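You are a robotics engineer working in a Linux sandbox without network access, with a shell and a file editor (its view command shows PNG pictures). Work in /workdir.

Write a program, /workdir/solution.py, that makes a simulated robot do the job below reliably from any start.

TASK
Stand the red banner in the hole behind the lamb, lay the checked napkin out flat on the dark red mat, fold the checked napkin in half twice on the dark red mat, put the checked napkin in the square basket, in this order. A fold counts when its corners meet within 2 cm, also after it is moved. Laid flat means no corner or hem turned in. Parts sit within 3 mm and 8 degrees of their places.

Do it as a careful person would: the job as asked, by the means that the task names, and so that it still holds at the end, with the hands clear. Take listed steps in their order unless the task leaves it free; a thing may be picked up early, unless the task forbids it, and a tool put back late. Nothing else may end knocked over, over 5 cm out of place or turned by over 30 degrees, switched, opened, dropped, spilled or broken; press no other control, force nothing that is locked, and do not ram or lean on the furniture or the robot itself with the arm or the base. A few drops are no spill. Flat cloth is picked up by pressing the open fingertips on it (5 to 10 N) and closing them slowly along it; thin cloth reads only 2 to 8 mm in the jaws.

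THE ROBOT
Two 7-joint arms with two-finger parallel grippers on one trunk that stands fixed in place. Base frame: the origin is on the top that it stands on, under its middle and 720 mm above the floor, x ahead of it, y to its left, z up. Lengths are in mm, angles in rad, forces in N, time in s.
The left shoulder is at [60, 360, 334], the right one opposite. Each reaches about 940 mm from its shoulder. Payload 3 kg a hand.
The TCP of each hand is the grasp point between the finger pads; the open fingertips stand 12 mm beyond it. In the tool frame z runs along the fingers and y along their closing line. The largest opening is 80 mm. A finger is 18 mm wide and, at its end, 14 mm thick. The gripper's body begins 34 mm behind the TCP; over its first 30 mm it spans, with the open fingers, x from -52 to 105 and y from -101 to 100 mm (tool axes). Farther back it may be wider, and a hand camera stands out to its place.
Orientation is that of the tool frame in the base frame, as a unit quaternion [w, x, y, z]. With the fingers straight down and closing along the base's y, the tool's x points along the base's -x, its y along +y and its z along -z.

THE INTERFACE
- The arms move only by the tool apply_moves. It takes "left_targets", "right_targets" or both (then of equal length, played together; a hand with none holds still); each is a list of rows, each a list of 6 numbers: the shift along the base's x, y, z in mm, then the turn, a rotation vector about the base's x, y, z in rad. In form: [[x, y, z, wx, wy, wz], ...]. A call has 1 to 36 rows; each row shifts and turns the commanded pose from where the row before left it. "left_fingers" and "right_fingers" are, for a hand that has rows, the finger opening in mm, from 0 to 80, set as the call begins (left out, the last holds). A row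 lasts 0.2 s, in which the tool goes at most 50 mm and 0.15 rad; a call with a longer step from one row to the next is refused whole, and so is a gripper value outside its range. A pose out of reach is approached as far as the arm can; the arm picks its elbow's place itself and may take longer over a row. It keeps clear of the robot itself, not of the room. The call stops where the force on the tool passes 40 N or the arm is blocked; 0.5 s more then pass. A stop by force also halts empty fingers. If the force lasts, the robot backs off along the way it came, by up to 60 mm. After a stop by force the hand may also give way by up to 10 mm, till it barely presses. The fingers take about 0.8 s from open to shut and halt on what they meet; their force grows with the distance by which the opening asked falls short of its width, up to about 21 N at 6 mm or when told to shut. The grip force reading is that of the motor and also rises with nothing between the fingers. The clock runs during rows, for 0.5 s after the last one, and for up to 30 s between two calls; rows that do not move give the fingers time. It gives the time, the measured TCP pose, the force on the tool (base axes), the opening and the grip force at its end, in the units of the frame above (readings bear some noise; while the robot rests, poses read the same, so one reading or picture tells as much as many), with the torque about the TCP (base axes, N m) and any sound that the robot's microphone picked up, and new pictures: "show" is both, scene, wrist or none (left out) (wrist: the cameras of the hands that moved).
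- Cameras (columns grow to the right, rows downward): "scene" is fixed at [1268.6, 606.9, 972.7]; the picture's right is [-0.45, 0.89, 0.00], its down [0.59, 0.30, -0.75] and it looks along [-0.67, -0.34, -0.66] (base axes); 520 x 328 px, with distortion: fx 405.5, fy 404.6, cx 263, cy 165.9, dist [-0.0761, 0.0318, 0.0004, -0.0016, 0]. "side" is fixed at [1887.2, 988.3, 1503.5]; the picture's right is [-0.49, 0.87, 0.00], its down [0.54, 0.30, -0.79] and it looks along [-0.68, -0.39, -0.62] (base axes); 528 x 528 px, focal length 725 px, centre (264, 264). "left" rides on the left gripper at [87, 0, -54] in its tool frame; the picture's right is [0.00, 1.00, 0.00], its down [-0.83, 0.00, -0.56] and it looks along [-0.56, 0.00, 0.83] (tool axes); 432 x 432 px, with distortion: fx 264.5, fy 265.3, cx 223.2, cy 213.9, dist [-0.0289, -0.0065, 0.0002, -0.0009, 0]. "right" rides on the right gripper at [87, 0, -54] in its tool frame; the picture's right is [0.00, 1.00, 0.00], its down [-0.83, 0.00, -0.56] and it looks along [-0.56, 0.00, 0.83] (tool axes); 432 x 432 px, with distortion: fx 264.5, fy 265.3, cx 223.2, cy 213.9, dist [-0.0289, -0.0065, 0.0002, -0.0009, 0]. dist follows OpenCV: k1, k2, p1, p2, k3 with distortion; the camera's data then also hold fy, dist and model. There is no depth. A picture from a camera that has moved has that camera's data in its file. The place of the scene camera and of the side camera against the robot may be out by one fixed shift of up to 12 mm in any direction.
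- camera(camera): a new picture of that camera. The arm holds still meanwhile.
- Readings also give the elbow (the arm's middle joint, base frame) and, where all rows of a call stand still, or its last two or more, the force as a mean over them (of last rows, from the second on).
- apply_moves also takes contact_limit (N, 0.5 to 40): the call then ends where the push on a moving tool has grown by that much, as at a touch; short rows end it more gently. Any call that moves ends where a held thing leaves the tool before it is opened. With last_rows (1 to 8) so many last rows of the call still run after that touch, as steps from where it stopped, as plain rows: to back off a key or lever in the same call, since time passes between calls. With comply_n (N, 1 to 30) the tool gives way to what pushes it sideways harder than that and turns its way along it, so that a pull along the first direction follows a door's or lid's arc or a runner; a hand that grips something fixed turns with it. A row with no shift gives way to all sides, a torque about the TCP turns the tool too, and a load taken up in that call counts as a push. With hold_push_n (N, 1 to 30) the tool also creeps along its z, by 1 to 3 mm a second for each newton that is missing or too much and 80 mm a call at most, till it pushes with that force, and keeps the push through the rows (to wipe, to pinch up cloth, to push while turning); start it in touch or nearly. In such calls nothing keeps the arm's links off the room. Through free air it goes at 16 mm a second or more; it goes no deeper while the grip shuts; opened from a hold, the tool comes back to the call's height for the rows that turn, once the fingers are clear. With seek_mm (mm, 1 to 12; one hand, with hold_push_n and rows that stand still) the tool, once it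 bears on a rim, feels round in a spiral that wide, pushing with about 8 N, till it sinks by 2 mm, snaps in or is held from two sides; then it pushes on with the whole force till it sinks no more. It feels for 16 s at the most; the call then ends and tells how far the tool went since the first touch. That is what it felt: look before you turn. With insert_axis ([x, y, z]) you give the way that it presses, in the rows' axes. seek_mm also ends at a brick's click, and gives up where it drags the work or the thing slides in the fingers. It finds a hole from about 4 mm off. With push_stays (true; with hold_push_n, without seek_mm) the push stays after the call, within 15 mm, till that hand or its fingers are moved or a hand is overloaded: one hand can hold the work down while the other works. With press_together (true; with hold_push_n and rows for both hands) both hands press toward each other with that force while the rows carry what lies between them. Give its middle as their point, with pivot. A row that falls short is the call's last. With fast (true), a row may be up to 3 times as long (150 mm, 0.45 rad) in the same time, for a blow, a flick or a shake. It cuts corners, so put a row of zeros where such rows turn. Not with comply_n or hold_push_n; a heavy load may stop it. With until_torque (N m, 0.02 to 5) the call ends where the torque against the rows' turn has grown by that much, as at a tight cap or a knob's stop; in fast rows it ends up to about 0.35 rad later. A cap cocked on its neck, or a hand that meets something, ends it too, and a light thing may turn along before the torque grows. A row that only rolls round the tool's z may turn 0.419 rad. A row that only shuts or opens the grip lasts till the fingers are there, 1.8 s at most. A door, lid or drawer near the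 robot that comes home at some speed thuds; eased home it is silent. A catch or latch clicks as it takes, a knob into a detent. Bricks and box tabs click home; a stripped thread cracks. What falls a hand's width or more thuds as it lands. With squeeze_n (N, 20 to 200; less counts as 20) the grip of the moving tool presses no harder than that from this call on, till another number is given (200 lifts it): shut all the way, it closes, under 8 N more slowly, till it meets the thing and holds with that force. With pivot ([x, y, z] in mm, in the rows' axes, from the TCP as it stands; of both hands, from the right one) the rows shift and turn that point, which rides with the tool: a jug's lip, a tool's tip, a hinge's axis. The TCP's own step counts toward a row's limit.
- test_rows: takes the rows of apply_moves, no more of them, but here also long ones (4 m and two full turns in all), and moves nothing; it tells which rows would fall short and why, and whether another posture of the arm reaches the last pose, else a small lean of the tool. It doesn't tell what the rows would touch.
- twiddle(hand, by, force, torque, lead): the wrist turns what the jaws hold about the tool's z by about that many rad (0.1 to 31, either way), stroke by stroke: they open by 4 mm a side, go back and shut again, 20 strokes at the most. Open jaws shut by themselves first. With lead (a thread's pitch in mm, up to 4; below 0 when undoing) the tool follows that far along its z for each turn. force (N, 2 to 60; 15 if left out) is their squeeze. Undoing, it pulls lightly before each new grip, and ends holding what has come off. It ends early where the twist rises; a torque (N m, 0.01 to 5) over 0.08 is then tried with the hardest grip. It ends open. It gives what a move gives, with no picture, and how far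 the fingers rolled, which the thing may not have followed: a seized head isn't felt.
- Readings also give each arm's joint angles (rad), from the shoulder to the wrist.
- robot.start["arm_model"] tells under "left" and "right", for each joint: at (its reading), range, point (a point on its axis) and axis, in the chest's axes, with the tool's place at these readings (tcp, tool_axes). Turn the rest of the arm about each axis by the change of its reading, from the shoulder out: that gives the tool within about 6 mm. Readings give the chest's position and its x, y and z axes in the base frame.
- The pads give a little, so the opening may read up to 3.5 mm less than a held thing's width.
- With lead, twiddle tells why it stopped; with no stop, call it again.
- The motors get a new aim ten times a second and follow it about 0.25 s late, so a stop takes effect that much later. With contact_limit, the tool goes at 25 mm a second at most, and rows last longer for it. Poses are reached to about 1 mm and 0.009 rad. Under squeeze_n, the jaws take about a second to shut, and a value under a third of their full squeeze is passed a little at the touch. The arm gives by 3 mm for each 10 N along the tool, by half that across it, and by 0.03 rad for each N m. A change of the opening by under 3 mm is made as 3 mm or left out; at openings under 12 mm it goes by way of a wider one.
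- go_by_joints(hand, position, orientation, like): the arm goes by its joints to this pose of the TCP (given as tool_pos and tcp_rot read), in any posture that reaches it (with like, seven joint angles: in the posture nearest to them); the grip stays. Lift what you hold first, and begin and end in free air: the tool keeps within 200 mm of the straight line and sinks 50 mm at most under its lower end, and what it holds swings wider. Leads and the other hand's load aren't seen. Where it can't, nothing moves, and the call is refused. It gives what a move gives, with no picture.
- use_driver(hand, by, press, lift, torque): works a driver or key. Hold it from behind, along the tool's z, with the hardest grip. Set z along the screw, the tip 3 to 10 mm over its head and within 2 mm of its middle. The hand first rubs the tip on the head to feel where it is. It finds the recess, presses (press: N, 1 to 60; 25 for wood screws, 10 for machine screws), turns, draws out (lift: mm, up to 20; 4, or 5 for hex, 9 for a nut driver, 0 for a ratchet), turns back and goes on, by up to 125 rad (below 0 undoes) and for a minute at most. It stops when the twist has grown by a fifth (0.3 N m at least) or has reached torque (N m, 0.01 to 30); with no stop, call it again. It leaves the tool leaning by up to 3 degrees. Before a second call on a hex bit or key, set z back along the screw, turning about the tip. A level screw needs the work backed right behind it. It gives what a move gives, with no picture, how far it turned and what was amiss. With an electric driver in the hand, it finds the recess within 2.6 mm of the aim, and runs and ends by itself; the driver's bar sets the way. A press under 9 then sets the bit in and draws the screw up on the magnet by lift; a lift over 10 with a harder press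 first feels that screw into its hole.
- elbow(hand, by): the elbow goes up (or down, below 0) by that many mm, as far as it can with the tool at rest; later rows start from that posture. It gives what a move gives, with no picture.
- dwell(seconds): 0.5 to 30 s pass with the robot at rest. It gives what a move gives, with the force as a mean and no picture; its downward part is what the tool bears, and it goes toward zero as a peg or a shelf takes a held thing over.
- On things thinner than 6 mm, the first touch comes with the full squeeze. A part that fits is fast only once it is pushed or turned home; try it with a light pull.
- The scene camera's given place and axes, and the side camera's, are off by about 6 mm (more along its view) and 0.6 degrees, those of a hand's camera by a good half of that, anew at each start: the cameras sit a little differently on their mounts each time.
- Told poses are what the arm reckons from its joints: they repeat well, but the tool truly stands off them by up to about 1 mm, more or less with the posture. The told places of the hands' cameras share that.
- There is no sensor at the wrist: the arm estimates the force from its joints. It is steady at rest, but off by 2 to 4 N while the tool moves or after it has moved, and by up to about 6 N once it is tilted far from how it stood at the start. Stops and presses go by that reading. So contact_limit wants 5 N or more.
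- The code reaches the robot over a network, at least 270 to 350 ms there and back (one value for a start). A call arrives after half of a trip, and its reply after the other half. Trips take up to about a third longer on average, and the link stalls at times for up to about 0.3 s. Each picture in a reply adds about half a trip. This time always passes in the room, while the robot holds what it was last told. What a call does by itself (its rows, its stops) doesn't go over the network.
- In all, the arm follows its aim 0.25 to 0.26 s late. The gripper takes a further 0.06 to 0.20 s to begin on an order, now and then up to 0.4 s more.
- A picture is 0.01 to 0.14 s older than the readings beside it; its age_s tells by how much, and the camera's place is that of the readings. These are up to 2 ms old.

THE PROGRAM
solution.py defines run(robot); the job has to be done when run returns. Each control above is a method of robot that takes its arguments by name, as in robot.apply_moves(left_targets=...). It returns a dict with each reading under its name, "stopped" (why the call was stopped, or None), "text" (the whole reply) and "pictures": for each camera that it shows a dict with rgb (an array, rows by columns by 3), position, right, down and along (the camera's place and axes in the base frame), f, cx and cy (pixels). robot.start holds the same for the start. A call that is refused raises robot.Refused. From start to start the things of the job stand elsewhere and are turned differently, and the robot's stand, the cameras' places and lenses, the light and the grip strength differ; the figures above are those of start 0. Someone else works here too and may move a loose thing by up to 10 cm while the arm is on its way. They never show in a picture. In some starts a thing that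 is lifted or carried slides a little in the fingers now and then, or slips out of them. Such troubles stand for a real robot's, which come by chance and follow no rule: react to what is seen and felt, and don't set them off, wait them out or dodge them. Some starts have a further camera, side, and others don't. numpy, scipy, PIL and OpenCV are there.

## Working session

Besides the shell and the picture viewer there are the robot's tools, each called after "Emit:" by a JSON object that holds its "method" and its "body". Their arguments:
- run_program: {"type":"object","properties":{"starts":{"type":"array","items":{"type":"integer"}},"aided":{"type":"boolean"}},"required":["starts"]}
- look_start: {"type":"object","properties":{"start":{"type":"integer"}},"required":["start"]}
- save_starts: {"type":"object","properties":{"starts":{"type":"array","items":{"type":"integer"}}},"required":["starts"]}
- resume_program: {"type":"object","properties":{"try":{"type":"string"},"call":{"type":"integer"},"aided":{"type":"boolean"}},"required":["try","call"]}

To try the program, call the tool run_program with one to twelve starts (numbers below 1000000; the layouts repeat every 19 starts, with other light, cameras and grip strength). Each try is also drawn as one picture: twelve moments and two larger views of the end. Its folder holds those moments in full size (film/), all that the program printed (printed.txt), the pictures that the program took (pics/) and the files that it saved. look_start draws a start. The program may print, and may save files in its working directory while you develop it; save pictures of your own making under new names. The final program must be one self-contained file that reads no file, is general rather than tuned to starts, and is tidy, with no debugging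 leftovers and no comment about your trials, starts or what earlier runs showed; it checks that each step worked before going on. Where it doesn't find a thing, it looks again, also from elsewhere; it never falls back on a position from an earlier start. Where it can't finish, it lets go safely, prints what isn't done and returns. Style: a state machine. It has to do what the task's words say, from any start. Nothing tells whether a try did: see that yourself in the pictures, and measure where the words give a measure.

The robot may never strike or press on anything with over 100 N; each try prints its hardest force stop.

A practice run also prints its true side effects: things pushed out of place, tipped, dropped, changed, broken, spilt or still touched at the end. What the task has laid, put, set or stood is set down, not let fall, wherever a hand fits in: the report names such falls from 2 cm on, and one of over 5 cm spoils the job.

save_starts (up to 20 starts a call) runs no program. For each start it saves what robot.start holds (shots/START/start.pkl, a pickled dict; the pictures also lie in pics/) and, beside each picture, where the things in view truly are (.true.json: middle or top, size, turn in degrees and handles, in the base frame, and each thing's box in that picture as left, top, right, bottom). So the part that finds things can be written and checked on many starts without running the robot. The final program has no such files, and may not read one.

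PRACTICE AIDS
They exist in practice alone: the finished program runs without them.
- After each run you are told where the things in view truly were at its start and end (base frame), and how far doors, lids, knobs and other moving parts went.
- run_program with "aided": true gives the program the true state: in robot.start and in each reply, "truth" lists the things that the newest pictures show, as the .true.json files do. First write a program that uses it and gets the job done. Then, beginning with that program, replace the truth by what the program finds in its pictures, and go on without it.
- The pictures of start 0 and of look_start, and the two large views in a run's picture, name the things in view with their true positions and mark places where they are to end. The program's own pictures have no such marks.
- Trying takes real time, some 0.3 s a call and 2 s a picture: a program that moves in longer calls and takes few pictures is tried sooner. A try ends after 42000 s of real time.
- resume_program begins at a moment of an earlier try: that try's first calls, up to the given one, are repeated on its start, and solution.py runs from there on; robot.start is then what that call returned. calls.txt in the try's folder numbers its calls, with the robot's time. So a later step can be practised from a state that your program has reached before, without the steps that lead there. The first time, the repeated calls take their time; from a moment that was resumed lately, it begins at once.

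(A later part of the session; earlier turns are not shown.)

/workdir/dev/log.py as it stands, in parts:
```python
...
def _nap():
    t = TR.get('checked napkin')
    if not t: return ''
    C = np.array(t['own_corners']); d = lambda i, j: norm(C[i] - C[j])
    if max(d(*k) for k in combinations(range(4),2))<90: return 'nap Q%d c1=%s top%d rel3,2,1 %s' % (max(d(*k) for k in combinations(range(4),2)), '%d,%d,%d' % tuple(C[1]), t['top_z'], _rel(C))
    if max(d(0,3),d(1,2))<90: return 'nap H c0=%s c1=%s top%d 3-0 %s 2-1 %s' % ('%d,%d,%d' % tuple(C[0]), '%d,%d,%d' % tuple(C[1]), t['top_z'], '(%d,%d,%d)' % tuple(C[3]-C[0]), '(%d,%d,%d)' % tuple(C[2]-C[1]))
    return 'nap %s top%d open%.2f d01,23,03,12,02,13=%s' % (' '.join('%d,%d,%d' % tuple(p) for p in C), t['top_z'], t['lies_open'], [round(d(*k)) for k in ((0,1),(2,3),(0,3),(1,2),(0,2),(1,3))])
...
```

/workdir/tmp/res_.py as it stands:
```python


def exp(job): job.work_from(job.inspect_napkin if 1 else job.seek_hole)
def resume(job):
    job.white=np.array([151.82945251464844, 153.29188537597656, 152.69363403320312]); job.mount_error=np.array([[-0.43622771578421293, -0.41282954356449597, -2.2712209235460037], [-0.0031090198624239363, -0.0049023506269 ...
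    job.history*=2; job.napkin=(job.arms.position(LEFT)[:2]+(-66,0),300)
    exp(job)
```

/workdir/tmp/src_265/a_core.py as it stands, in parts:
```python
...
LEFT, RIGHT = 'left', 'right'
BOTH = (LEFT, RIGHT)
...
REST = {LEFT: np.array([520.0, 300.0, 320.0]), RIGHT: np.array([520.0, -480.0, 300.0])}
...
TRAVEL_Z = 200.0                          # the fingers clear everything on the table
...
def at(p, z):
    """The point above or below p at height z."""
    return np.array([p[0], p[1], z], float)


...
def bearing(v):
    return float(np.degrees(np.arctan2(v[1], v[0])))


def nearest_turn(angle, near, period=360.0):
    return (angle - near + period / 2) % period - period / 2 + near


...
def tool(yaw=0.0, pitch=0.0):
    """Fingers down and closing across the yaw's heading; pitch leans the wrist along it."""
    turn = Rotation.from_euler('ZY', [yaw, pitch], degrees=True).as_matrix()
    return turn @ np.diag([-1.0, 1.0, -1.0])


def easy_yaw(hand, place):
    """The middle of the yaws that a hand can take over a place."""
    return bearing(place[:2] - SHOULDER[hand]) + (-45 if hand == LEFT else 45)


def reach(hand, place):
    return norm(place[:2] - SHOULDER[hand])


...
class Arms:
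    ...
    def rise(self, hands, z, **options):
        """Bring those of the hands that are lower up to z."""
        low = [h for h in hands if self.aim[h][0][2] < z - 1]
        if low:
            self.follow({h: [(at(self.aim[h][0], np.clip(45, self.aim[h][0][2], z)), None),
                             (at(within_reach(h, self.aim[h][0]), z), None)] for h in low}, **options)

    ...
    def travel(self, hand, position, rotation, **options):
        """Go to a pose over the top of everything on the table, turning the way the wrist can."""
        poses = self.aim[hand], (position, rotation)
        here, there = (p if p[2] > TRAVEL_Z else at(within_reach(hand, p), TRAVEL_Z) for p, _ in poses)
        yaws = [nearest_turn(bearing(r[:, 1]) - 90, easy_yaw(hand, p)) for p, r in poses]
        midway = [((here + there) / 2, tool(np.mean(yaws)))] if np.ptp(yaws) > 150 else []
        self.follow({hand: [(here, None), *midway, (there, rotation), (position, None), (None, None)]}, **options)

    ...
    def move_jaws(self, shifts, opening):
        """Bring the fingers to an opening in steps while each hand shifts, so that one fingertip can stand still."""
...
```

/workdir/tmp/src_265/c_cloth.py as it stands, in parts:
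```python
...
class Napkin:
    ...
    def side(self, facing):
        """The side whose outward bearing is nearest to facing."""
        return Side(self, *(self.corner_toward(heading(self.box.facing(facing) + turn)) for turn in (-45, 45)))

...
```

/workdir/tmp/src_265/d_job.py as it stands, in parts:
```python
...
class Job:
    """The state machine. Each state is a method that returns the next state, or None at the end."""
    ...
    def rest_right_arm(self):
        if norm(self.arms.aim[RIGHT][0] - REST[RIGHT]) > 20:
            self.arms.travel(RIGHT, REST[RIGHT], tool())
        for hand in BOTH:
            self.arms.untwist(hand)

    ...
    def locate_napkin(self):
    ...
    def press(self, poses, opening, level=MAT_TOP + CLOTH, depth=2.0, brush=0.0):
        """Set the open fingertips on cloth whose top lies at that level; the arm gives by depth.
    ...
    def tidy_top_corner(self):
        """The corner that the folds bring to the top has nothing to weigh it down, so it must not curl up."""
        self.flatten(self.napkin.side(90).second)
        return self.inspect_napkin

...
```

```bash
cd /workdir && cat src/c_cloth.py && cat src/a_core.py
```

```text
# ---------------------------------------------------------------- the napkin's shape

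def left_of(direction):
    return np.array([-direction[1], direction[0]])


def deal(grips):
    """Which hand takes which of two grips, each a place and a closing direction."""
    return dict(zip(BOTH, sorted(grips, key=lambda grip: grip[0] @ heading(-55))))


def within_press(grips):
    return all(can_press(hand, grip[0]) for hand, grip in deal(grips).items())


class Corner:
    """A corner of an outline, with the directions of the hems that leave it."""

    def __init__(self, outline, index):
        self.index = index
        self.ahead, self.behind, meet = self.hems(outline, 6, 32)
        self.angle = (bearing(self.behind) - bearing(self.ahead)) % 360
        self.inward = heading(bearing(self.ahead) + self.angle / 2)
        self.point = meet if norm(meet - outline[index]) < 7 else outline[index]
        self.ideal = self.hems(outline, 22, 70)[2]
        self.blunt = float(((outline - self.ideal) @ self.inward).min())

    def hems(self, outline, near, far):
        """The directions of the two hems between those distances from the corner, and where their lines meet."""
        arms = [outline[(self.index + sign * np.arange(near, far)) % len(outline)] for sign in (1, -1)]
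        ahead, behind = (unit(outer.mean(0) - inner.mean(0)) for inner, outer in (np.split(arm, 2) for arm in arms))
        run = np.linalg.lstsq(np.c_[ahead, -behind], arms[1].mean(0) - arms[0].mean(0), rcond=None)[0][0]
        return ahead, behind, arms[0].mean(0) + run * ahead


class Napkin:
    """The napkin's outline from above, taken to lie at one level: anticlockwise points, a millimetre apart."""

    def __init__(self, view, level, outline, whole):
        self.view, self.level, self.whole = view, level, whole
        smooth = ndimage.gaussian_filter1d(outline, 2.0, axis=0, mode='wrap')
        self.outline = resample(np.r_[smooth, smooth[:1]], 1.0)
        self.share = area(self.outline) / NAPKIN_SIDE ** 2
        self.box = Box(self.outline)

    def juts(self, span, widest):
        """The indices at which the outline, taken that far to either side, juts out at less than an angle."""
        ahead, behind = (np.roll(self.outline, shift, 0) - self.outline for shift in (-span, span))
        angle = np.degrees(np.arctan2(*behind.T[::-1]) - np.arctan2(*ahead.T[::-1])) % 360
        sharpest = angle == ndimage.minimum_filter1d(angle, 2 * span + 1, mode='wrap')
        return np.flatnonzero(sharpest & (angle < widest))

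    def corners(self):
        return [Corner(self.outline, index) for index in self.juts(20, 130)]

    def nose(self, course, depth):
        """The middle and the width of the outline at a depth behind its foremost point along course."""
        axes = np.array([heading(course), heading(course + 90)])
        ahead, aside = (self.outline @ axes.T).T
        aside = aside[ahead > ahead.max() - depth]
        return (ahead.max() - depth, (aside.min() + aside.max()) / 2) @ axes, np.ptp(aside)

    def corner_gap(self, course):
        """About how far apart the stacked corners lie that point along course: single tips or a broad nose."""
        ahead = self.outline @ heading(course)
        tips = self.outline[[i for i in (*self.juts(4, 120), ahead.argmax()) if ahead[i] > ahead.max() - 18]]
        return max(self.nose(course, 10)[1] - 10, *(norm(a - b) + 1 for a in tips for b in tips))

    def tip_height(self, other, course):
        """The height of the foremost point along course: where the sight lines of two outlines cross."""
        lines = []
        for napkin in (self, other):
            eye, tip = napkin.view.origin, (napkin.outline @ heading(course)).max()
            slope = (tip - eye[:2] @ heading(course)) / (eye[2] - napkin.level)
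            lines.append((tip + slope * napkin.level, slope))
        return np.divide(*np.subtract(*lines))

    def corner_toward(self, direction):
        return Corner(self.outline, int(np.argmax(self.outline @ direction)))

    def stretch(self, first, second):
        """The outline from one corner on to another."""
        count = (second.index - first.index) % len(self.outline) + 1
        return np.roll(self.outline, -first.index, 0)[:count]

    def side(self, facing):
        """The side whose outward bearing is nearest to facing."""
        return Side(self, *(self.corner_toward(heading(self.box.facing(facing) + turn)) for turn in (-45, 45)))

    def sides(self):
        return [self.side(self.box.yaw + turn) for turn in (0, 90, 180, 270)]

    def best_hem(self, facing):
        """The stretch within reach that looks most like a whole hem and faces that way, or None."""
        sides = [Side(self, a, b) for a, b in permutations(self.corners(), 2)]
        hems = [s for s in sides if 200 < s.length < 320 and s.flaw() < 140 * self.share and s.in_reach()]
        return min(hems, default=None, key=lambda s: s.flaw() - 25 * heading(s.facing) @ heading(facing))

    def diagonal(self):
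        """Grips for two corners that lie so far apart that they are opposite ones, or None."""
        first, second = (self.corner_toward(sign * self.box.axes[np.argmax(self.box.size)]) for sign in (1, -1))
        grips = [(c.point + 32 * c.inward, left_of(c.inward)) for c in (first, second)]
        return grips if within_press(grips) and norm(first.point - second.point) > 365 else None

    def white_stripe(self, point, along):
        """How far along from a point the middle of the nearest white stripe lies."""
        run, across = np.meshgrid(np.arange(-2 * CHECKS, 2 * CHECKS), np.arange(-6, CHECKS - 6))
        places = point + np.dstack([run, across]) @ [along, left_of(along)]
        light = self.view.sample(np.dstack([places, np.full_like(run, MAT_TOP + CLOTH)]))[0][..., 0].mean(0)
        wave = (light - light.mean()) * np.hanning(len(light)) @ np.exp(2j * np.pi * run[0] / CHECKS)
        return np.angle(wave) * CHECKS / (2 * np.pi)

    def halving_grips(self):
        """Grips at the middles of two opposite hems, both on the same edge of the same stripe."""
        (first, forth), (second, back) = grips = [self.side(facing).middle_grip(12) for facing in (0, 180)]
        stripes = np.array([self.white_stripe(*grip) for grip in grips])
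        shifts = min((nearest_turn(stripes + (edge, -edge), 0, CHECKS) for edge in (-CHECKS / 4, CHECKS / 4)), key=norm)
        return [(first + shifts[0] * forth, forth), (second + shifts[1] * back, back)]

    def bluntest_corner(self):
        return max((side.first for side in self.sides()), key=lambda corner: corner.blunt)

    def slack(self, facing):
        """By how much the two hems that run toward facing fall short of their length."""
        return [max(NAPKIN_SIDE - self.side(facing + turn).length, 0) for turn in (-90, 90)]

    def is_flat(self):
        straight = all(side.length > 278 and side.bend < 18 for side in self.sides())
        return straight and self.share > 0.92 and self.bluntest_corner().blunt < 11.5

    def is_folded(self, times):
        short, long = np.sort(self.box.size)
        if times == 1:
            straight = all(side.bend < 16 for side in self.sides())
            return straight and 0.47 < self.share < 0.52 and short < 162 and 295 < long < 319
        return 0.21 < self.share < 0.3 and long < 180

    def is_packet(self):
        return 0.17 < self.share < 0.3 and self.box.size.max() < 175


class Side:
    """The part of a napkin's outline between two of its corners."""

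    def __init__(self, napkin, first, second):
        self.first, self.second = first, second
        self.points = napkin.stretch(first, second)
        self.length = norm(second.point - first.point)
        self.along = unit(second.point - first.point)
        self.facing = bearing(self.along) - 90
        self.bend = float(np.abs((self.points - first.point) @ left_of(self.along)).max())

    def flaw(self):
        """How unlike a whole hem with two square corners this side is."""
        skew = sum(max(abs(corner.angle - 90) - 20, 0) for corner in (self.first, self.second))
        return abs(self.length - NAPKIN_SIDE) + abs(len(self.points) - NAPKIN_SIDE) + self.bend + skew

    def in_reach(self):
        return within_press(self.corner_grips())

    def middle_grip(self, inset, onward=0.0):
        """A place set in from the side's middle, and the side's direction there."""
        run = (self.points - self.first.point) @ self.along - onward
        a, b = (self.points[np.argmin(np.abs(run - self.length / 2 - reach))] for reach in (-30, 30))
        return (a + b) / 2 + inset * left_of(unit(b - a)), unit(b - a)

    def corner_grips(self, depth=33.0, inset=12.0):
        """For each end, a place on the adjoining side and a closing direction across this one."""
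        ends = ((self.first.point, self.first.behind, self.first.ahead),
                (self.second.point, self.second.ahead, self.second.behind))
        return [(point + depth * adjoining + inset * own, unit(adjoining + left_of(self.along)))
                for point, adjoining, own in ends]


def find_napkin(view, grounds, z, half=340, cell=1.0, thinnest=5.0):
    """The napkin, or None. On the grounds' warm colours all of it shows, elsewhere its blue checks do."""
    plan = Plan(view, at(view.origin, z), half, cell)
    r, _, b = channels(plan.rgb)
    on_ground = np.any([plan.within(ground.corners(-10)) for ground in grounds if ground], 0)
    checks = plan.closed(is_blue(plan.rgb) & plan.seen, 22)
    cloth = plan.opened(np.where(on_ground, (b > 0.8 * r) & plan.seen, checks), thinnest)
    for outline in plan.outlines(cloth)[:4]:
        inside = plan.within(outline)
        if area(outline) > 5000 and checks[inside].mean() > 0.6 and np.percentile(r[inside], 85) > 0.5:
            rim = ndimage.binary_dilation(inside, iterations=3)
            return Napkin(view, z, outline, whole=bool(plan.seen[rim].all()))
    return None
"""Stand the banner behind the lamb, spread the napkin, fold it twice and put it in the basket.

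A state machine: each state looks, acts, checks the outcome and names the next state.
All looking is done with the left hand's camera. Lengths are in mm, angles in degrees.
"""
from contextlib import suppress
from itertools import combinations, permutations

import cv2
import numpy as np
from scipy import ndimage
from scipy.spatial.transform import Rotation

LEFT, RIGHT = 'left', 'right'
BOTH = (LEFT, RIGHT)
UP = np.array([0.0, 0.0, 1.0])

# The robot
SHOULDER = {LEFT: np.array([60.0, 360.0]), RIGHT: np.array([60.0, -360.0])}
MIN_REACH, MAX_REACH = 300.0, 780.0       # from under the shoulder, with the fingers down
CAMERA_IN_TOOL = np.array([87.0, 0.0, -54.0])
CAMERA_TILT = 34.0                        # between the camera's view and the fingers
PADS_IN_TOOL = np.array([1.2, 0.0, 1.7])  # midway between the open pads' outlines
PADS_APART, FINGER_WIDTH, FINGERTIP = 89.0, 18.0, 12.0
REST = {LEFT: np.array([520.0, 300.0, 320.0]), RIGHT: np.array([520.0, -480.0, 300.0])}
RUNWAY, RUNWAY_START = 45.0, np.array([330.0, -240.0])   # the longest line that both hands reach side by side
TRAVEL_Z = 200.0                          # the fingers clear everything on the table

# The things
MAT_SIZE, MAT_TOP = (520.0, 600.0), 4.0
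BASKET_SIDE, BASKET_WALL, BASKET_RIM, BASKET_FLOOR = 220.0, 7.0, 30.0, 5.0
HOLE_RADIUS, HOLE_TOP, HOLE_DEPTH = 4.6, 22.0, 17.0
POLE_RADIUS, POLE_LENGTH = 4.0, 131.0     # from the foot to the middle of the ball
BALL_RADIUS, BALL_HEIGHT = 5.0, 138.0
CROSS_OUT, CROSS_HEIGHT = 20.0, 111.0     # the flag's cross, out from under the ball
BLOCK_TOP, BLOCK_LEAN = 24.0, 3.5         # in its block the banner leans toward its flag
GRIP_BELOW_BALL, POLE_PITCH = 18.0, 20.0  # how the hand holds the pole
NAPKIN_SIDE, CLOTH = 300.0, 1.3
CORNERS_MEET = 20.0
TIP_SEEN = 0.83                           # the share of a raised corner that is broad enough to show
CHECKS = 20.0                             # a blue and a white stripe


class Setback(Exception):
    """A step did not work as planned; the state machine decides how to go on."""


class Slipped(Setback):
    """The robot stopped because something left the fingers."""


# ---------------------------------------------------------------- geometry

def norm(v):
    return float(np.linalg.norm(v))


def unit(v):
    return np.asarray(v, float) / max(norm(v), 1e-9)


def at(p, z):
    """The point above or below p at height z."""
    return np.array([p[0], p[1], z], float)


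def heading(angle):
    return np.array([np.cos(np.radians(angle)), np.sin(np.radians(angle))])


def bearing(v):
    return float(np.degrees(np.arctan2(v[1], v[0])))


def nearest_turn(angle, near, period=360.0):
    return (angle - near + period / 2) % period - period / 2 + near


def angle_between(a, b):
    return float(np.degrees(np.arccos(np.clip(unit(a) @ unit(b), -1, 1))))


def resample(path, step):
    """Points along a path, a step apart."""
    run = np.r_[0, np.cumsum(np.linalg.norm(np.diff(path, axis=0), axis=1))]
    return np.stack([np.interp(np.arange(0, run[-1], step), run, c) for c in path.T], 1)


def turn_onto(a, b):
    """The smallest rotation that takes direction a to direction b."""
    axis = unit(np.cross(a, b))
    return Rotation.from_rotvec(axis * np.radians(angle_between(a, b))).as_matrix()


def tool(yaw=0.0, pitch=0.0):
    """Fingers down and closing across the yaw's heading; pitch leans the wrist along it."""
    turn = Rotation.from_euler('ZY', [yaw, pitch], degrees=True).as_matrix()
    return turn @ np.diag([-1.0, 1.0, -1.0])


def easy_yaw(hand, place):
    """The middle of the yaws that a hand can take over a place."""
    return bearing(place[:2] - SHOULDER[hand]) + (-45 if hand == LEFT else 45)


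def reach(hand, place):
    return norm(place[:2] - SHOULDER[hand])


def within_reach(hand, place, least=MIN_REACH + 20, most=np.inf):
    """The nearest place that lies between those distances from a hand's shoulder."""
    return SHOULDER[hand] + np.clip(reach(hand, place), least, most) * unit(place[:2] - SHOULDER[hand])


def can_press(hand, place):
    """Close to its shoulder an arm does not press steadily."""
    return 460 < reach(hand, place) < MAX_REACH


# ---------------------------------------------------------------- arms

class Arms:
    """Moves the hands through absolute poses and keeps the latest readings."""

    MAX_ROWS, MAX_TURN = 36, 0.13

    def __init__(self, robot):
        self.robot = robot
        self.reply = robot.start
        self.aim = {}
        self.forget_aims(BOTH)

    def forget_aims(self, hands):
        self.aim.update({h: (self.position(h), self.rotation(h)) for h in hands})

    def position(self, hand):
        return np.array(self.reply[hand + '_tool_pos'], float)

    def rotation(self, hand):
        w, x, y, z = self.reply[hand + '_tcp_rot']
        return Rotation.from_quat([x, y, z, w]).as_matrix()

    def opening(self, hand):
        return float(self.reply[hand + '_gripper_width'])

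    def holds(self, hand):
        return 1.2 < self.opening(hand) < 12

    def send(self, rows, fingers=None, **options):
        """One call of rows for each hand; raises Setback if it ends early."""
        for hand in rows:
            options[hand + '_targets'] = [[float(x) for x in row] for row in rows[hand]]
            if fingers is not None:
                options[hand + '_fingers'] = float(fingers)
        try:
            self.reply = self.robot.apply_moves(**options)
        except self.robot.Refused as refusal:
            self.forget_aims(rows)
            raise Setback(f'a move was refused: {refusal}') from None
        if self.reply['stopped']:
            self.forget_aims(rows)
            kind = Slipped if 'left the tool' in self.reply['stopped'] else Setback
            raise kind(self.reply['stopped'].split(';')[0])

    def follow(self, paths, step=45.0, fingers=None, picture=False, slack=12.0):
        """Lead each hand through its (position, rotation) waypoints; None keeps the last one.

        step is the length of a row: one number, or one for each waypoint.
        """
        aim = {h: self.aim[h] for h in paths}
        rows = {h: [] for h in paths}
        legs = list(zip(*paths.values()))
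        for leg, length in zip(legs, np.broadcast_to(step, len(legs))):
            change = {}
            for hand, (p, r) in zip(paths, leg):
                p0, r0 = aim[hand]
                aim[hand] = (p0 if p is None else np.array(p, float), r0 if r is None else r)
                turn = Rotation.from_matrix(aim[hand][1] @ r0.T).as_rotvec()
                change[hand] = np.r_[aim[hand][0] - p0, turn]
            need = max(max(norm(c[:3]) / length, norm(c[3:]) / self.MAX_TURN) for c in change.values())
            count = max(1, int(np.ceil(need)))
            for hand in paths:
                rows[hand] += [change[hand] / count] * count
        total = len(next(iter(rows.values())))
        for first in range(0, total, self.MAX_ROWS):
            last = first + self.MAX_ROWS
            options = {'show': 'wrist'} if picture and last >= total else {}
            self.send({h: r[first:last] for h, r in rows.items()}, None if first else fingers, **options)
        self.aim.update(aim)
        for hand, (p, r) in aim.items():
            askew = Rotation.from_matrix(r @ self.rotation(hand).T).magnitude()
            if norm(p - self.position(hand)) > slack or askew > 0.1:
                self.forget_aims(paths)
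                raise Setback(f'the {hand} hand fell short of its aim')

    def go(self, hand, position=None, rotation=None, **options):
        self.follow({hand: [(position, rotation)]}, **options)

    def shift(self, shifts, **options):
        self.follow({h: [(self.aim[h][0] + d, None)] for h, d in shifts.items()}, **options)

    def rise(self, hands, z, **options):
        """Bring those of the hands that are lower up to z."""
        low = [h for h in hands if self.aim[h][0][2] < z - 1]
        if low:
            self.follow({h: [(at(self.aim[h][0], np.clip(45, self.aim[h][0][2], z)), None),
                             (at(within_reach(h, self.aim[h][0]), z), None)] for h in low}, **options)

    def lower_until_touch(self, hands, depth, force=7):
        """Lower the hands slowly until they meet something; returns how far they went."""
        aim, top = dict(self.aim), self.position(hands[0])[2]
        with suppress(Setback):
            self.send({h: [-depth / 30 * np.r_[UP, 0, 0, 0]] * 30 for h in hands}, contact_limit=force)
        self.aim.update({h: (at(aim[h][0], self.position(h)[2]), aim[h][1]) for h in hands})
        return top - self.position(hands[0])[2]

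    def travel(self, hand, position, rotation, **options):
        """Go to a pose over the top of everything on the table, turning the way the wrist can."""
        poses = self.aim[hand], (position, rotation)
        here, there = (p if p[2] > TRAVEL_Z else at(within_reach(hand, p), TRAVEL_Z) for p, _ in poses)
        yaws = [nearest_turn(bearing(r[:, 1]) - 90, easy_yaw(hand, p)) for p, r in poses]
        midway = [((here + there) / 2, tool(np.mean(yaws)))] if np.ptp(yaws) > 150 else []
        self.follow({hand: [(here, None), *midway, (there, rotation), (position, None), (None, None)]}, **options)

    def untwist(self, hand):
        """Bring an arm that has begun to wind itself up back to its plain posture."""
        joints = self.reply[hand + '_joint angles']
        if abs(joints[2]) > 0.58 or abs(joints[6] + np.pi / 4) > 2.7:
            with suppress(Setback):
                self.rise([hand], 300)
            plain = np.multiply(self.robot.start[hand + '_joint angles'], (0, 1, 0, 1, 0, 1, 0))
            with suppress(self.robot.Refused):
                self.reply = self.robot.go_by_joints(hand=hand, position=REST[hand].tolist(),
                                                     orientation=[0, 0, 1, 0], like=plain.tolist())
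            self.forget_aims([hand])

    def set_fingers(self, hands, opening):
        with suppress(Slipped):
            self.send({h: [np.zeros(6)] for h in hands}, opening)

    def move_jaws(self, shifts, opening):
        """Bring the fingers to an opening in steps while each hand shifts, so that one fingertip can stand still."""
        now = max(self.opening(h) for h in shifts)
        steps = max(1, int(abs(opening - now) / 11.5))
        for width in np.linspace(now, opening, steps + 1)[1:]:
            with suppress(Slipped):
                self.follow({h: [(self.aim[h][0] + d / steps, None), (None, None)] for h, d in shifts.items()},
                            fingers=width)


class Ridge:
    """Both hands, back to back, with a ridge of cloth between them; turn is the bearing from left to right."""

    def __init__(self, arms, length, turn, pitch, splay=0.0):
        self.arms, self.length, self.turn, self.pitch, self.splay = arms, length, turn, pitch, splay

    def _follow(self, stages, **options):
        self.arms.follow({hand: [(at(middle + side * (self.length / 2 + 1) * heading(turn), z),
                                  tool(turn + yaw, self.pitch)) for middle, z, turn in stages]
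                          for hand, side, yaw in ((LEFT, -1, self.splay), (RIGHT, 1, 180 - self.splay))}, **options)

    def lead(self, origin, facing, waypoints, **options):
        """Lead the ridge's middle through waypoints: how far from the origin toward facing, and how high."""
        self._follow([(origin + ahead * heading(facing), z, self.turn) for ahead, z in waypoints], **options)

    def swing(self, place, z, turn, **options):
        """Carry the ridge to a place and turn it on the way, keeping its length."""
        middle = np.mean([self.arms.aim[hand][0] for hand in BOTH], 0)
        stages = zip(np.linspace(middle, at(place, z), 5)[1:], np.linspace(self.turn, turn, 5)[1:])
        self.turn = turn
        self._follow([(point[:2], point[2], turn) for point, turn in stages] + [(place, z, turn)] * 4, **options)
```

```bash
cd /workdir && sed -n 296,402p src/d_job.py; cat dev/x98.py; cat dev/res.py; cat mk.sh; ls dev | head -300 | tr '\n' ' '
```

```text
        if napkin.diagonal() and self.history[-2:].count('open_napkin') == 0:
            return self.open_napkin
        return self.shake_out_napkin

    def press(self, poses, opening, level=MAT_TOP + CLOTH, depth=2.0, brush=0.0):
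        """Set the open fingertips on cloth whose top lies at that level; the arm gives by depth.

        brush is a shift along which they skim over the cloth on their way there.
        """
        arms, paths, touch = self.arms, {}, {}
        for hand, (place, rotation) in poses.items():
            if norm(arms.aim[hand][0] - at(place, 50)) > 120:
                arms.travel(hand, at(place, TRAVEL_Z), rotation, fingers=opening)
        hover = {hand: [(at(place, level + 45), rotation)] * 3 for hand, (place, rotation) in poses.items()}
        arms.follow(hover, fingers=opening)
        arms.forget_aims(poses)
        for hand, (place, rotation) in poses.items():
            lowest = min(rotation[2] @ (side * FINGER_WIDTH / 2, 0, FINGERTIP) for side in (-1, 1))
            z = touch[hand] = level + 0.3 - lowest
            way = (place - brush, 8), (place - brush, 3), (place, 3), (place, -depth), (place, -depth)
            paths[hand] = [(at(point, z + above), rotation) for point, above in way]
        try:
            arms.follow(paths, step=[16, 2.5, 4, 0.8, 1])
        except Setback:
            if any(norm(arms.position(h) - at(poses[h][0], touch[h])) > 3 for h in poses):
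                raise

    def pinch(self, poses, opening, level=MAT_TOP + CLOTH, depth=2.0):
        """Press the open fingertips on the cloth and shut them along it."""
        arms = self.arms
        self.press(poses, opening, level, depth)
        tremor = [[0.02 * (-1) ** i, 0, 0, 0, 0, 0] for i in range(6)]
        try:
            arms.send({h: tremor for h in poses}, 0)
        except Setback:
            arms.set_fingers(poses, 0)

    def check_holding(self, hands):
        for hand in hands:
            if not self.arms.holds(hand):
                raise Setback(f'the {hand} hand holds no cloth')

    def pinch_ridge(self, grips, opening):
        """Pinch up a ridge between two grips and lift it a little; over a short ridge the wrists lean apart."""
        grips = deal(grips)
        across = grips[RIGHT][0] - grips[LEFT][0]
        pitch = np.interp(norm(across), (120, 215, 280), (-23, -16, 0))
        self.pinch({hand: (place, tool(nearest_turn(bearing(closing) + 90, bearing(across) + turn, 180), pitch))
                    for turn, (hand, (place, closing)) in zip((0, 180), grips.items())}, opening)
        self.arms.rise(BOTH, 34, step=8)
        self.check_holding(BOTH)
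        return Ridge(self.arms, norm(across), bearing(across), pitch)

    def ground(self, place):
        """The height of what the napkin lies on at a place."""
        if self.basket and self.basket.holds(place):
            return BASKET_FLOOR + MAT_TOP * self.mat.holds(self.basket.centre)
        return MAT_TOP * self.mat.holds(place, 20)

    def gather(self, hand, place, inward, pitch, opening):
        """Shut the fingers on a corner from both sides, just clear of the ground, which takes all its layers."""
        level = self.ground(place)
        clearance = 0.3 if can_press(hand, place) else 0.5
        for attempt in range(3):
            pose = place + 5 * attempt * heading(inward), tool(inward, pitch)
            self.pinch({hand: pose}, min(opening + 8 * attempt, 80), level, 0.4 * attempt - clearance)
            if self.arms.opening(hand) > 1.45:
                break

    def fetch_napkin(self):
        """Draw the napkin onto the mat by one corner, low and straight at first, which opens the hems that trail."""
        arms, napkin = self.arms, self.napkin
        corner = napkin.corner_toward(heading(-45))
        place = corner.point + 38 * corner.ahead + 20 * corner.behind
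        level = self.ground(place) + CLOTH
        self.pinch({LEFT: (place, tool(nearest_turn(bearing(corner.ahead) - 90, -30, 180)))}, 50, level)
        arms.rise([LEFT], 50, step=10)
        self.check_holding([LEFT])
        y = self.mat.centre[1]
        arms.follow({LEFT: [((680, y + 260, 70), None), ((660, y + 60, 60), tool(-10)), ((520, y - 50, 60), tool(-30)),
                            ((370, y - 90, 45), tool(-50)), ((380, y - 83, 22), None)]}, step=25)
        arms.set_fingers([LEFT], 30)
        self.napkin, self.trailing = (np.array([490, y + 15]), 450), 0
        return self.inspect_napkin

    def fingers_fit(self, corner):
        """Whether the open left hand can stand over a corner, clear of the basket's rim and the banner."""
        place = corner.point + 30 * corner.inward
        tips = [place + a * corner.inward + b * left_of(corner.inward) for a in (-12, 12) for b in (-54, 0, 54)]
        on_rim = self.basket and any(self.basket.holds(t, 6) for t in tips) and not self.basket.holds(tips, -10)
        return not on_rim and MIN_REACH + 20 < reach(LEFT, place) < MAX_REACH and norm(place - self.hole[:2]) > 150

    def shake_out_napkin(self):
        """Let the napkin hang from one corner and lay it out lengthwise, which shows the opposite corner."""
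        arms, napkin = self.arms, self.napkin
        corners = list(filter(self.fingers_fit, napkin.corners()))
        corners = corners or list(filter(self.fingers_fit, map(napkin.corner_toward, heading(np.arange(8) * 45).T)))
        if not corners:
            raise Setback('no corner of the napkin can be reached')
        corner = min(corners, key=lambda c: c.inward @ heading(self.trailing) - 2 * can_press(LEFT, c.point))
        self.trailing += 100
        place = corner.point + 34 * corner.inward
        yaw = nearest_turn(bearing(corner.inward), easy_yaw(LEFT, place), 180)
        if can_press(LEFT, place):
            self.pinch({LEFT: (place, tool(yaw))}, 40, self.ground(place) + CLOTH)
        else:
            self.gather(LEFT, corner.point + 26 * corner.inward, yaw, 0, 80)

def exp(job):
    job.locate_napkin(); c = job.napkin.side(90).second; print('ideal', c.ideal.round(1), 'inward', c.inward.round(2), _nap())
    job.history.append('x'); job.tidy_top_corner(); job.rest_right_arm(); job.locate_napkin(); print(_nap())
# res.py RUN START steps_done 'DEV extras' [files]: builds a solution that resumes with exp(job) (default: run from inspect_napkin)
import sys,pickle,subprocess,numpy as np
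run,start,done=map(int,sys.argv[1:4]); w,e,mat,_=pickle.load(open('/workdir/runs/%03d_start%d/keep.pkl'%(run,start),'rb'))
e=e if e.ndim>1 else np.array([e,np.zeros(3)])
open('/workdir/tmp/res_.py','w').write(f'''

def exp(job): job.work_from(job.inspect_napkin if {done} else job.seek_hole)
def resume(job):
    job.white=np.array({w.tolist()}); job.mount_error=np.array({e.tolist()}); job.mat=Box(np.array({mat.tolist()})); job.steps_done={done}; job.hole=np.array({pickle.load(open('/workdir/runs/%03d_start%d/state.pkl'%(run,start),'rb'))['hole'].tolist()})
    job.history*=2; job.napkin=(job.arms.position(LEFT)[:2]+(-66,0),300)
    exp(job)
''')
subprocess.run(['/workdir/mk.sh',"{'resume':resume,%s}"%sys.argv[4],'tmp/res_.py']+sys.argv[5:])
#!/bin/sh
# mk.sh 'DEV dict' [extra files]
cd /workdir; D="$1"; shift; { cat src/[a-z]_*.py; for f in "$@"; do cat $f; done; echo; echo "DEV = $D"; cat dev/log.py; } > solution.py; python3 -m py_compile solution.py
al.py all2.py az.py b2.py base.py bias.py bias2.py bl.py bx.py c2.py c3.py cam.py cc.py cs.py cu.py cu2.py cv.py cz.py dg.py dr.py ds.py dt.py du.py dv.py dw.py dx.py dz.py e1.py e10.py e11.py e12.py e13.py e14.py e15.py e16.py e17.py e18.py e19.py e2.py e20.py e21.py e22.py e23.py e24.py e25.py e26.py e27.py e28.py e29.py e3.py e30.py e31.py e32.py e33.py e34.py e35.py e36.py e37.py e38.py e39.py e4.py e40.py e41.py e42.py e43.py e44.py e45.py e46.py e47.py e48.py e49.py e5.py e50.py e51.py e52.py e53.py e54.py e55.py e56.py e57.py e58.py e59.py e6.py e60.py e61.py e62.py e63.py e64.py e65.py e66.py e7.py e8.py e9.py ed.py ev.py f1.py f2.py film.py fl.py fm.py fs.py fv.py fz.py gv.py hf.py hv.py iv.py ivs.sh jj.py k.py kin.py l2.sh lg.sh lib.py ln.py log.py lr.py lr2.py ls.py m71.py m72.py m78.py mont.py mw.py mw2.py nips.py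 np.py nv.py pf.py pg.py ph.py ph2.py pk.py pp.py pz.py q.py qg.py qv.py res.py rp.py rv.py sc.py seq.py sets.py sg.py st.py summ.py sv.py sx.py t1.py t10.py t11.py t12.py t13.py t14.py t15.py t16.py t17.py t18.py t2.py t3.py t4.py t5.py t6.py t7.py t8.py t9.py tb.sh th.py tk.py tn.py tr.py tw.py ua.py ub.py uc.py ud.py ue.py uf.py ug.py uh.py ui.py uj.py unused.py wp.py wr.py ws.sh wv.py wz.py x.py x1.py x10.py x11.py x12.py x13.py x14.py x15.py x16.py x17.py x18.py x19.py x2.py x20.py x21.py x22.py x23.py x24.py x25.py x26.py x27.py x28.py x29.py x3.py x30.py x31.py x32.py x33.py x34.py x35.py x36.py x37.py x38.py x39.py x4.py x40.py x41.py x42.py x43.py x44.py x45.py x46.py x47.py x48.py x49.py x5.py x50.py x51.py x52.py x53.py x54.py x55.py x56.py x57.py x58.py x59.py x6.py x60.py x61.py x62.py x63.py x64.py x65.py x66.py x67.py x68.py x69.py x7.py x70.py x71.py x72.py x73.py x74.py x75.py x76.py x77.py x78.py x79.py x8.py x80.py x81.py x82.py x83.py x84.py x85.py x86.py x87.py x88.py x89.py x9.py x90.py x91.py x92.py x93.py x94.py x95.py x96.py x97.py x98.py 
```

View /workdir/tmp/m.png

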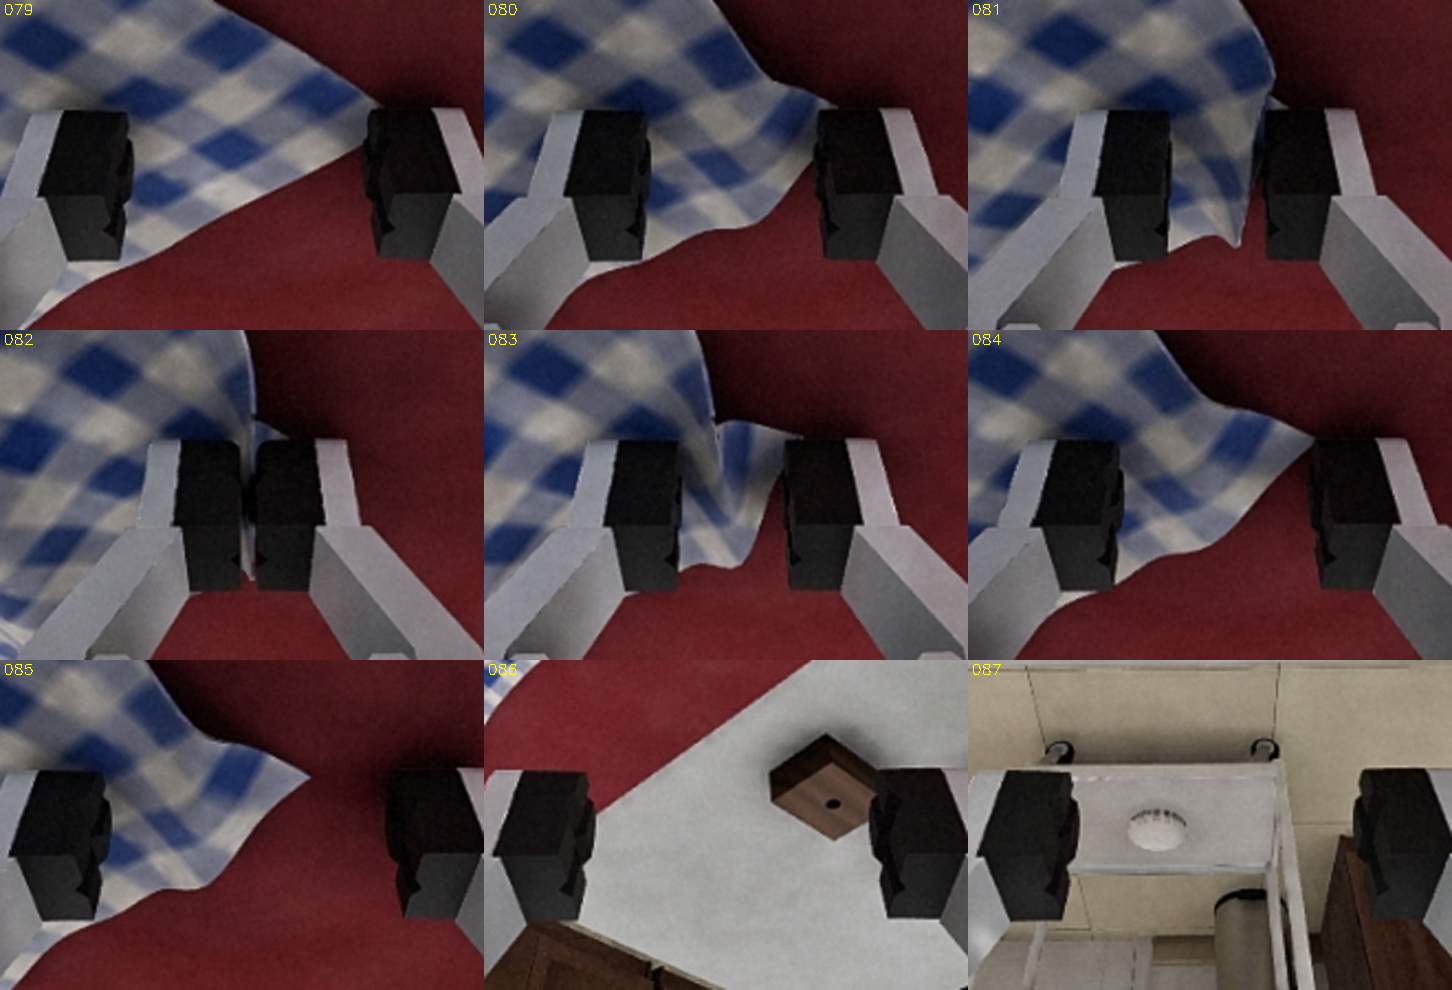

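```bash
cd /workdir && cat > dev/x99.py <<'EOF'

IN, DEPTH = 31, 0.7
def _flatten(self, corner):
    arms, outward = self.arms, at(-corner.inward, 0)
    hand = min(BOTH, key=lambda hand: abs(reach(hand, corner.ideal) - 600))
    if hand == RIGHT:
        arms.travel(LEFT, REST[LEFT], tool())
    place = corner.ideal + IN * corner.inward
    yaw = nearest_turn(bearing(outward) + 90, easy_yaw(hand, place), 180)
    self.press({hand: (place, tool(yaw))}, 40, depth=DEPTH, brush=-45 * corner.inward)
    arms.move_jaws({hand: -18.5 * outward}, 3)
    arms.move_jaws({hand: 22.5 * outward}, 48)
    arms.rise([hand], TRAVEL_Z, step=25)
Job.flatten = _flatten
def exp(job):
    job.locate_napkin(); c = job.napkin.side(90).second; print('ideal', c.ideal.round(1), 'inward', c.inward.round(2), _nap())
    job.history.append('x'); job.tidy_top_corner(); job.rest_right_arm(); job.locate_napkin(); print(_nap())
EOF
python3 dev/res.py 265 544 1 "'pics':['tidy_top_corner']" dev/x99.py; cat dev/log.py; cat runs/266_start544/printed.txt | cut -c1-400; cat dev/uj.py
```

```text
# ======== development only
import pickle, traceback, time
_F = open('log.txt', 'w')
def LOG(*a): print(*a, file=_F, flush=True)
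TR = {}; KEEP = []; STATE = ['']; NCALL = [0]
def width(points): return max(norm(a - b) for a in points for b in points)
def _rel(C):
    a = 45 if C[0, 1] < 250 else 90; M = np.array([at(heading(a), 0), at(heading(a + 90), 0), UP])
    return ''.join('(%d,%d,%d)' % tuple(np.round(M @ (C[i] - C[0]))) for i in (3, 2, 1))
def _nap():
    t = TR.get('checked napkin')
    if not t: return ''
    C = np.array(t['own_corners']); d = lambda i, j: norm(C[i] - C[j])
    if max(d(*k) for k in combinations(range(4),2))<90: return 'nap Q%d c1=%s top%d rel3,2,1 %s' % (max(d(*k) for k in combinations(range(4),2)), '%d,%d,%d' % tuple(C[1]), t['top_z'], _rel(C))
    if max(d(0,3),d(1,2))<90: return 'nap H c0=%s c1=%s top%d 3-0 %s 2-1 %s' % ('%d,%d,%d' % tuple(C[0]), '%d,%d,%d' % tuple(C[1]), t['top_z'], '(%d,%d,%d)' % tuple(C[3]-C[0]), '(%d,%d,%d)' % tuple(C[2]-C[1]))
    return 'nap %s top%d open%.2f d01,23,03,12,02,13=%s' % (' '.join('%d,%d,%d' % tuple(p) for p in C), t['top_z'], t['lies_open'], [round(d(*k)) for k in ((0,1),(2,3),(0,3),(1,2),(0,2),(1,3))])
def _short():
    t = TR.get('checked napkin')
    if not t: return ''
    C = np.array(t['own_corners']); D = sorted(round(norm(C[i] - C[j])) for i, j in combinations(range(4), 2))
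    return '%.2f%s' % (t['lies_open'], '/%d' % D[-1] if D[-1] < 80 else '/%d,%d' % (D[0], D[1]) if D[1] < 60 else '')
_send = Arms.send
def send(self, rows, fingers=None, **o):
    if DEV.get('pics') and STATE[0] in DEV['pics']: o['show'] = 'both'
    before = self.reply
    try: _send(self, rows, fingers, **o)
    finally:
        Q = self.reply; NCALL[0] += 1
        LOG('  #%d t%.0f' % (NCALL[0], Q['t']), ' | '.join('%s %s F%s w%.1f j%.1f' % (h[0], Q[h + '_tool_pos'], [round(f) for f in Q[h + '_wrist_force']], Q[h + '_gripper_width'], Q[h + '_joint angles'][2]) for h in rows), Q['stopped'] or '', *[l for l in Q['text'].split('\n') if 'sound' in l or 'short' in l])
        if Q is not before and Q.get('pictures'):
            for t in Q.get('truth') or []:
                if 'centre' in t and t['name'] in ('checked napkin', 'easter banner', 'plaster lamb', 'square basket', 'banner block', 'dark red mat'):
                    if 'own_corners' in t and DEV.get('roll'): t = dict(t, own_corners=np.roll(t['own_corners'], DEV['roll'], 0).tolist())
                    old = TR.get(t['name']); TR[t['name']] = t
                    if t['name'] == 'checked napkin':
                        if not old or old['own_corners'] != t['own_corners']: LOG('     ', _nap())
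                    elif not old or norm(np.subtract(old['centre'], t['centre'])) > 1.5: LOG('     ', t['name'], t['centre'], t['yaw'], t['tilt'], t['foot_top_z'])
            q = dict(Q); q['pictures'] = {k: v for k, v in Q['pictures'].items() if k == LEFT}; KEEP.append((NCALL[0], STATE[0], q))
Arms.send = send
_untw = Arms.untwist
def untw(self, h):
    b = self.reply[h + '_joint angles']; _untw(self, h)
    if b is not self.reply[h + '_joint angles']: NCALL[0] += 1; LOG('  #%d untwist' % NCALL[0], h, b, self.reply[h + '_joint angles']); TRACE.append('U' + h[0])
Arms.untwist = untw
class Stop(BaseException): pass
TRACE = []
def _wrap(name):
    f = getattr(Job, name)
    def g(self):
        if name in DEV.get('stop', ()) and self.history.count(name) >= DEV['stop'][name]: raise Stop
        STATE[0] = name; LOG('==', name, 'after call', NCALL[0])
        pickle.dump({k: v for k, v in vars(self).items() if k in ('white', 'mount_error', 'hole', 'ball', 'steps_done')} | {'mat': self.mat and self.mat.corners()}, open('state.pkl', 'wb'))
        try: return f(self)
        finally:
            if name in ('inspect_napkin', 'check_corners', 'check_basket') and isinstance(self.napkin, Napkin):
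                n = self.napkin; LOG('   seen share %.3f' % n.share, 'box', n.box.size.round(), 'sides', [(round(s.length), round(s.bend), round(s.first.angle), round(s.first.blunt)) for s in n.sides()], 'corners', [s.first.point.round().tolist() for s in n.sides()])
                TRACE.append('[%s]' % (_short() + (_rel(np.array(TR['checked napkin']['own_corners'])) if TR and self.history[-2:][0] in ('fold_again', 'return_basket') else '') + (' g%d' % self.gap if name == 'check_corners' else '')))
            elif name not in ('survey','take_banner','check_banner','seek_banner','inspect_basket','take_open_edge'): TRACE.append(name[:4])
    g.__name__ = name; setattr(Job, name, g)
for _n in [n for n in vars(Job) if n.split('_')[0] in ('survey', 'seek', 'take', 'plant', 'inspect', 'fetch', 'spread', 'fold', 'tow', 'raise', 'shake', 'open', 'smooth', 'tidy', 'pat', 'nip', 'bring', 'draw', 'return') or n in ('check_banner', 'check_basket', 'check_corners', 'lay_in_basket')]: _wrap(_n)
CYCLE = [0]
def PAR(name, default):
    if '=' in name: LOG('   ', name); TRACE.append(name)
    V = DEV.get('V', [{}]); return V[CYCLE[0] % len(V)].get(name, DEV.get(name, default))
LAY = {0: {'plaster lamb': [226.0, 230.0], 'dark red mat': [447.0, -151.0], 'banner block': [432.0, 241.0]}, 1: {'plaster lamb': [292.0, 217.0], 'dark red mat': [414.0, -150.0], 'banner block': [433.0, 227.0]}, 2: {'plaster lamb': [277.0, 204.0], 'dark red mat': [414.0, -145.0], 'banner block': [406.0, 241.0]}, 3: {'plaster lamb': [225.0, 224.0], 'banner block': [433.0, 244.0], 'dark red mat': [419.0, -157.0]}, 4: {'plaster lamb': [275.0, 246.0], 'dark red mat': [438.0, -153.0], 'banner block': [438.0, 236.0]}, 5: {'plaster lamb': [269.0, 225.0], 'banner block': [438.0, 254.0], 'dark red mat': [398.0, -149.0]}, 6: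 {'plaster lamb': [268.0, 437.0], 'dark red mat': [394.0, 46.0]}, 7: {'plaster lamb': [273.0, 198.0], 'dark red mat': [402.0, -154.0], 'banner block': [405.0, 243.0]}, 8: {'plaster lamb': [288.0, 199.0], 'dark red mat': [413.0, -155.0], 'banner block': [449.0, 230.0]}, 9: {'plaster lamb': [278.0, 445.0], 'dark red mat': [394.0, 48.0]}, 10: {'plaster lamb': [241.0, 214.0], 'banner block': [451.0, 239.0], 'dark red mat': [405.0, -152.0]}, 11: {'plaster lamb': [214.0, 226.0], 'dark red mat': [414.0, -150.0], 'banner block': [357.0, 249.0]}, 12: {'plaster lamb': [257.0, 237.0], 'banner block': [457.0, 228.0], 'dark red mat': [417.0, -155.0]}, 13: {'plaster lamb': [285.0, 226.0], 'banner block': [435.0, 232.0], 'dark red mat': [447.0, -157.0]}, 14: {'plaster lamb': [251.0, 217.0], 'banner block': [411.0, 229.0], 'dark red mat': [420.0, -154.0]}, 15: {'plaster lamb': [286.0, 211.0], 'banner block': [467.0, 235.0], 'dark red mat': [432.0, -155.0]}, 16: {'plaster lamb': [229.0, 228.0], 'banner block': [343.0, 251.0], 'dark red mat': [404.0, -149.0]}, 17: {'plaster lamb': [267.0, 217.0], 'dark red mat': [424.0, -152.0], 'banner block': [383.0, 232.0]}, 18: {'plaster lamb': [271.0, 226.0], 'dark red mat': [406.0, -148.0], 'banner block': [404.0, 245.0]}}
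def run(robot):
    if 'R' in DEV:
        T = {t['name']: t['centre'][:2] for t in robot.start['truth'] if 'centre' in t}
        lay = min(LAY, key=lambda s: np.mean([norm(np.subtract(T[n], p)) for n, p in LAY[s].items() if n in T]))
        DEV.update(DEV['R'][(lay - DEV['first']) % 19 % len(DEV['R'])]); TRACE.append(str(DEV['R'][(lay - DEV['first']) % 19 % len(DEV['R'])]).replace("'", '').replace(' ', ''))
        LOG('PARS', TRACE[-1])
    job = Job(robot); t0 = time.time()
    try:
        if 'resume' in DEV: DEV['resume'](job)
        else: job.run()
    except Stop: pass
    except Exception: print(traceback.format_exc()[-900:])
    print(*TRACE, 't=%.0f' % job.arms.reply['t'], 'real %.0f' % (time.time() - t0))
    pickle.dump((job.white, job.mount_error, job.mat and job.mat.corners(), KEEP), open('keep.pkl', 'wb'))
ideal [331.8  42.8] inward [ 0.71 -0.71] nap 628,52,5 332,42,7 336,-258,5 630,-246,5 top12 open1.00 d01,23,03,12,02,13=[296, 294, 298, 300, 426, 414]
nap 628,52,5 339,33,5 336,-258,5 630,-246,5 top12 open0.98 d01,23,03,12,02,13=[290, 294, 298, 291, 426, 403]
tidy t=204 real 63
import cv2,numpy as np,glob,sys
fs=sorted(glob.glob(f'/workdir/runs/{sys.argv[1]}/pics/*_right.png'))[int(sys.argv[2]):][:9]; ims=[]
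for f in fs:
    a=cv2.resize(cv2.imread(f)[235:385,113:333],None,fx=2.2,fy=2.2,interpolation=cv2.INTER_CUBIC); cv2.putText(a,f[-13:-10],(3,14),0,.5,(0,255,255)); ims.append(a)
ims+=[ims[0]*0]*(-len(ims)%3)
cv2.imwrite('/workdir/tmp/m.png',np.vstack([np.hstack(ims[i:i+3]) for i in range(0,len(ims),3)]))
```

Emit:
{"method": "resume_program", "body": {"try": "265_start544", "call": 50, "aided": true}}

```text
start 544: the program ran to its end; ended at 205 s after 15 calls; force stops 0; side effects: none; picture: runs/267_start544/film.png
truly, at the start (base frame, mm): plaster lamb middle [257.0, 237.0, 40.0], turned 166.0 degrees; easter banner middle [459.0, 201.0, 73.0], turned -88.0 degrees; checked napkin middle [599.0, 322.0, 11.0], its own corners [[504.0, 440.0, 1.0], [507.0, 224.0, 1.0], [690.0, 192.0, 1.0], [683.0, 427.0, 1.0]], 48% lying open; dark red mat top [417.0, -155.0, 4.0], turned -90.0 degrees; square basket top [361.0, 413.0, 5.0], turned -90.0 degrees; square basket middle [361.0, 413.0, 15.0], turned -90.0 degrees; banner block middle [457.0, 228.0, 12.0], turned -87.0 degrees; dark red mat middle [417.0, -155.0, 2.0], turned -90.0 degrees; white egg middle [546.0, 742.0, 71.0], turned 0.0 degrees; dye bowl middle [290.0, 750.0, 80.0], turned 0.0 degrees; white egg middle [494.0, 794.0, 71.0], turned 0.0 degrees
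truly, at the end (base frame, mm): plaster lamb middle [257.0, 237.0, 40.0], turned 166.0 degrees; easter banner middle [325.0, 214.0, 71.0], turned -29.0 degrees; checked napkin middle [478.0, -106.0, 5.0], its own corners [[629.0, 53.0, 5.0], [332.0, 43.0, 5.0], [336.0, -257.0, 5.0], [630.0, -246.0, 5.0]], 100% lying open; dark red mat top [417.0, -155.0, 4.0], turned -90.0 degrees; square basket top [361.0, 413.0, 5.0], turned -90.0 degrees; small t-shirt middle [369.0, -584.0, 52.0], its own corners (two of the hem, then the upper outer ends) [[479.0, -559.0, 55.0], [476.0, -634.0, 49.0], [397.0, -651.0, 51.0], [400.0, -521.0, 52.0]], the middle of its top edge [480.0, -582.0, 51.0], 29% lying open; folded t-shirt middle [376.0, -582.0, 31.0], turned -89.0 degrees; folded t-shirt middle [387.0, -589.0, 10.0], turned -91.0 degrees; dark red mat middle [417.0, -155.0, 2.0], turned -90.0 degrees
ideal [331.7  43.1] inward [ 0.71 -0.71] nap 628,52,5 332,42,7 336,-258,5 630,-246,5 top12 open1.00 d01,23,03,12,02,13=[296, 294, 298, 300, 426, 414]
nap 629,53,5 332,43,5 336,-257,5 630,-246,5 top11 open1.00 d01,23,03,12,02,13=[297, 294, 299, 300, 427, 415]
tidy t=205 real 77
```

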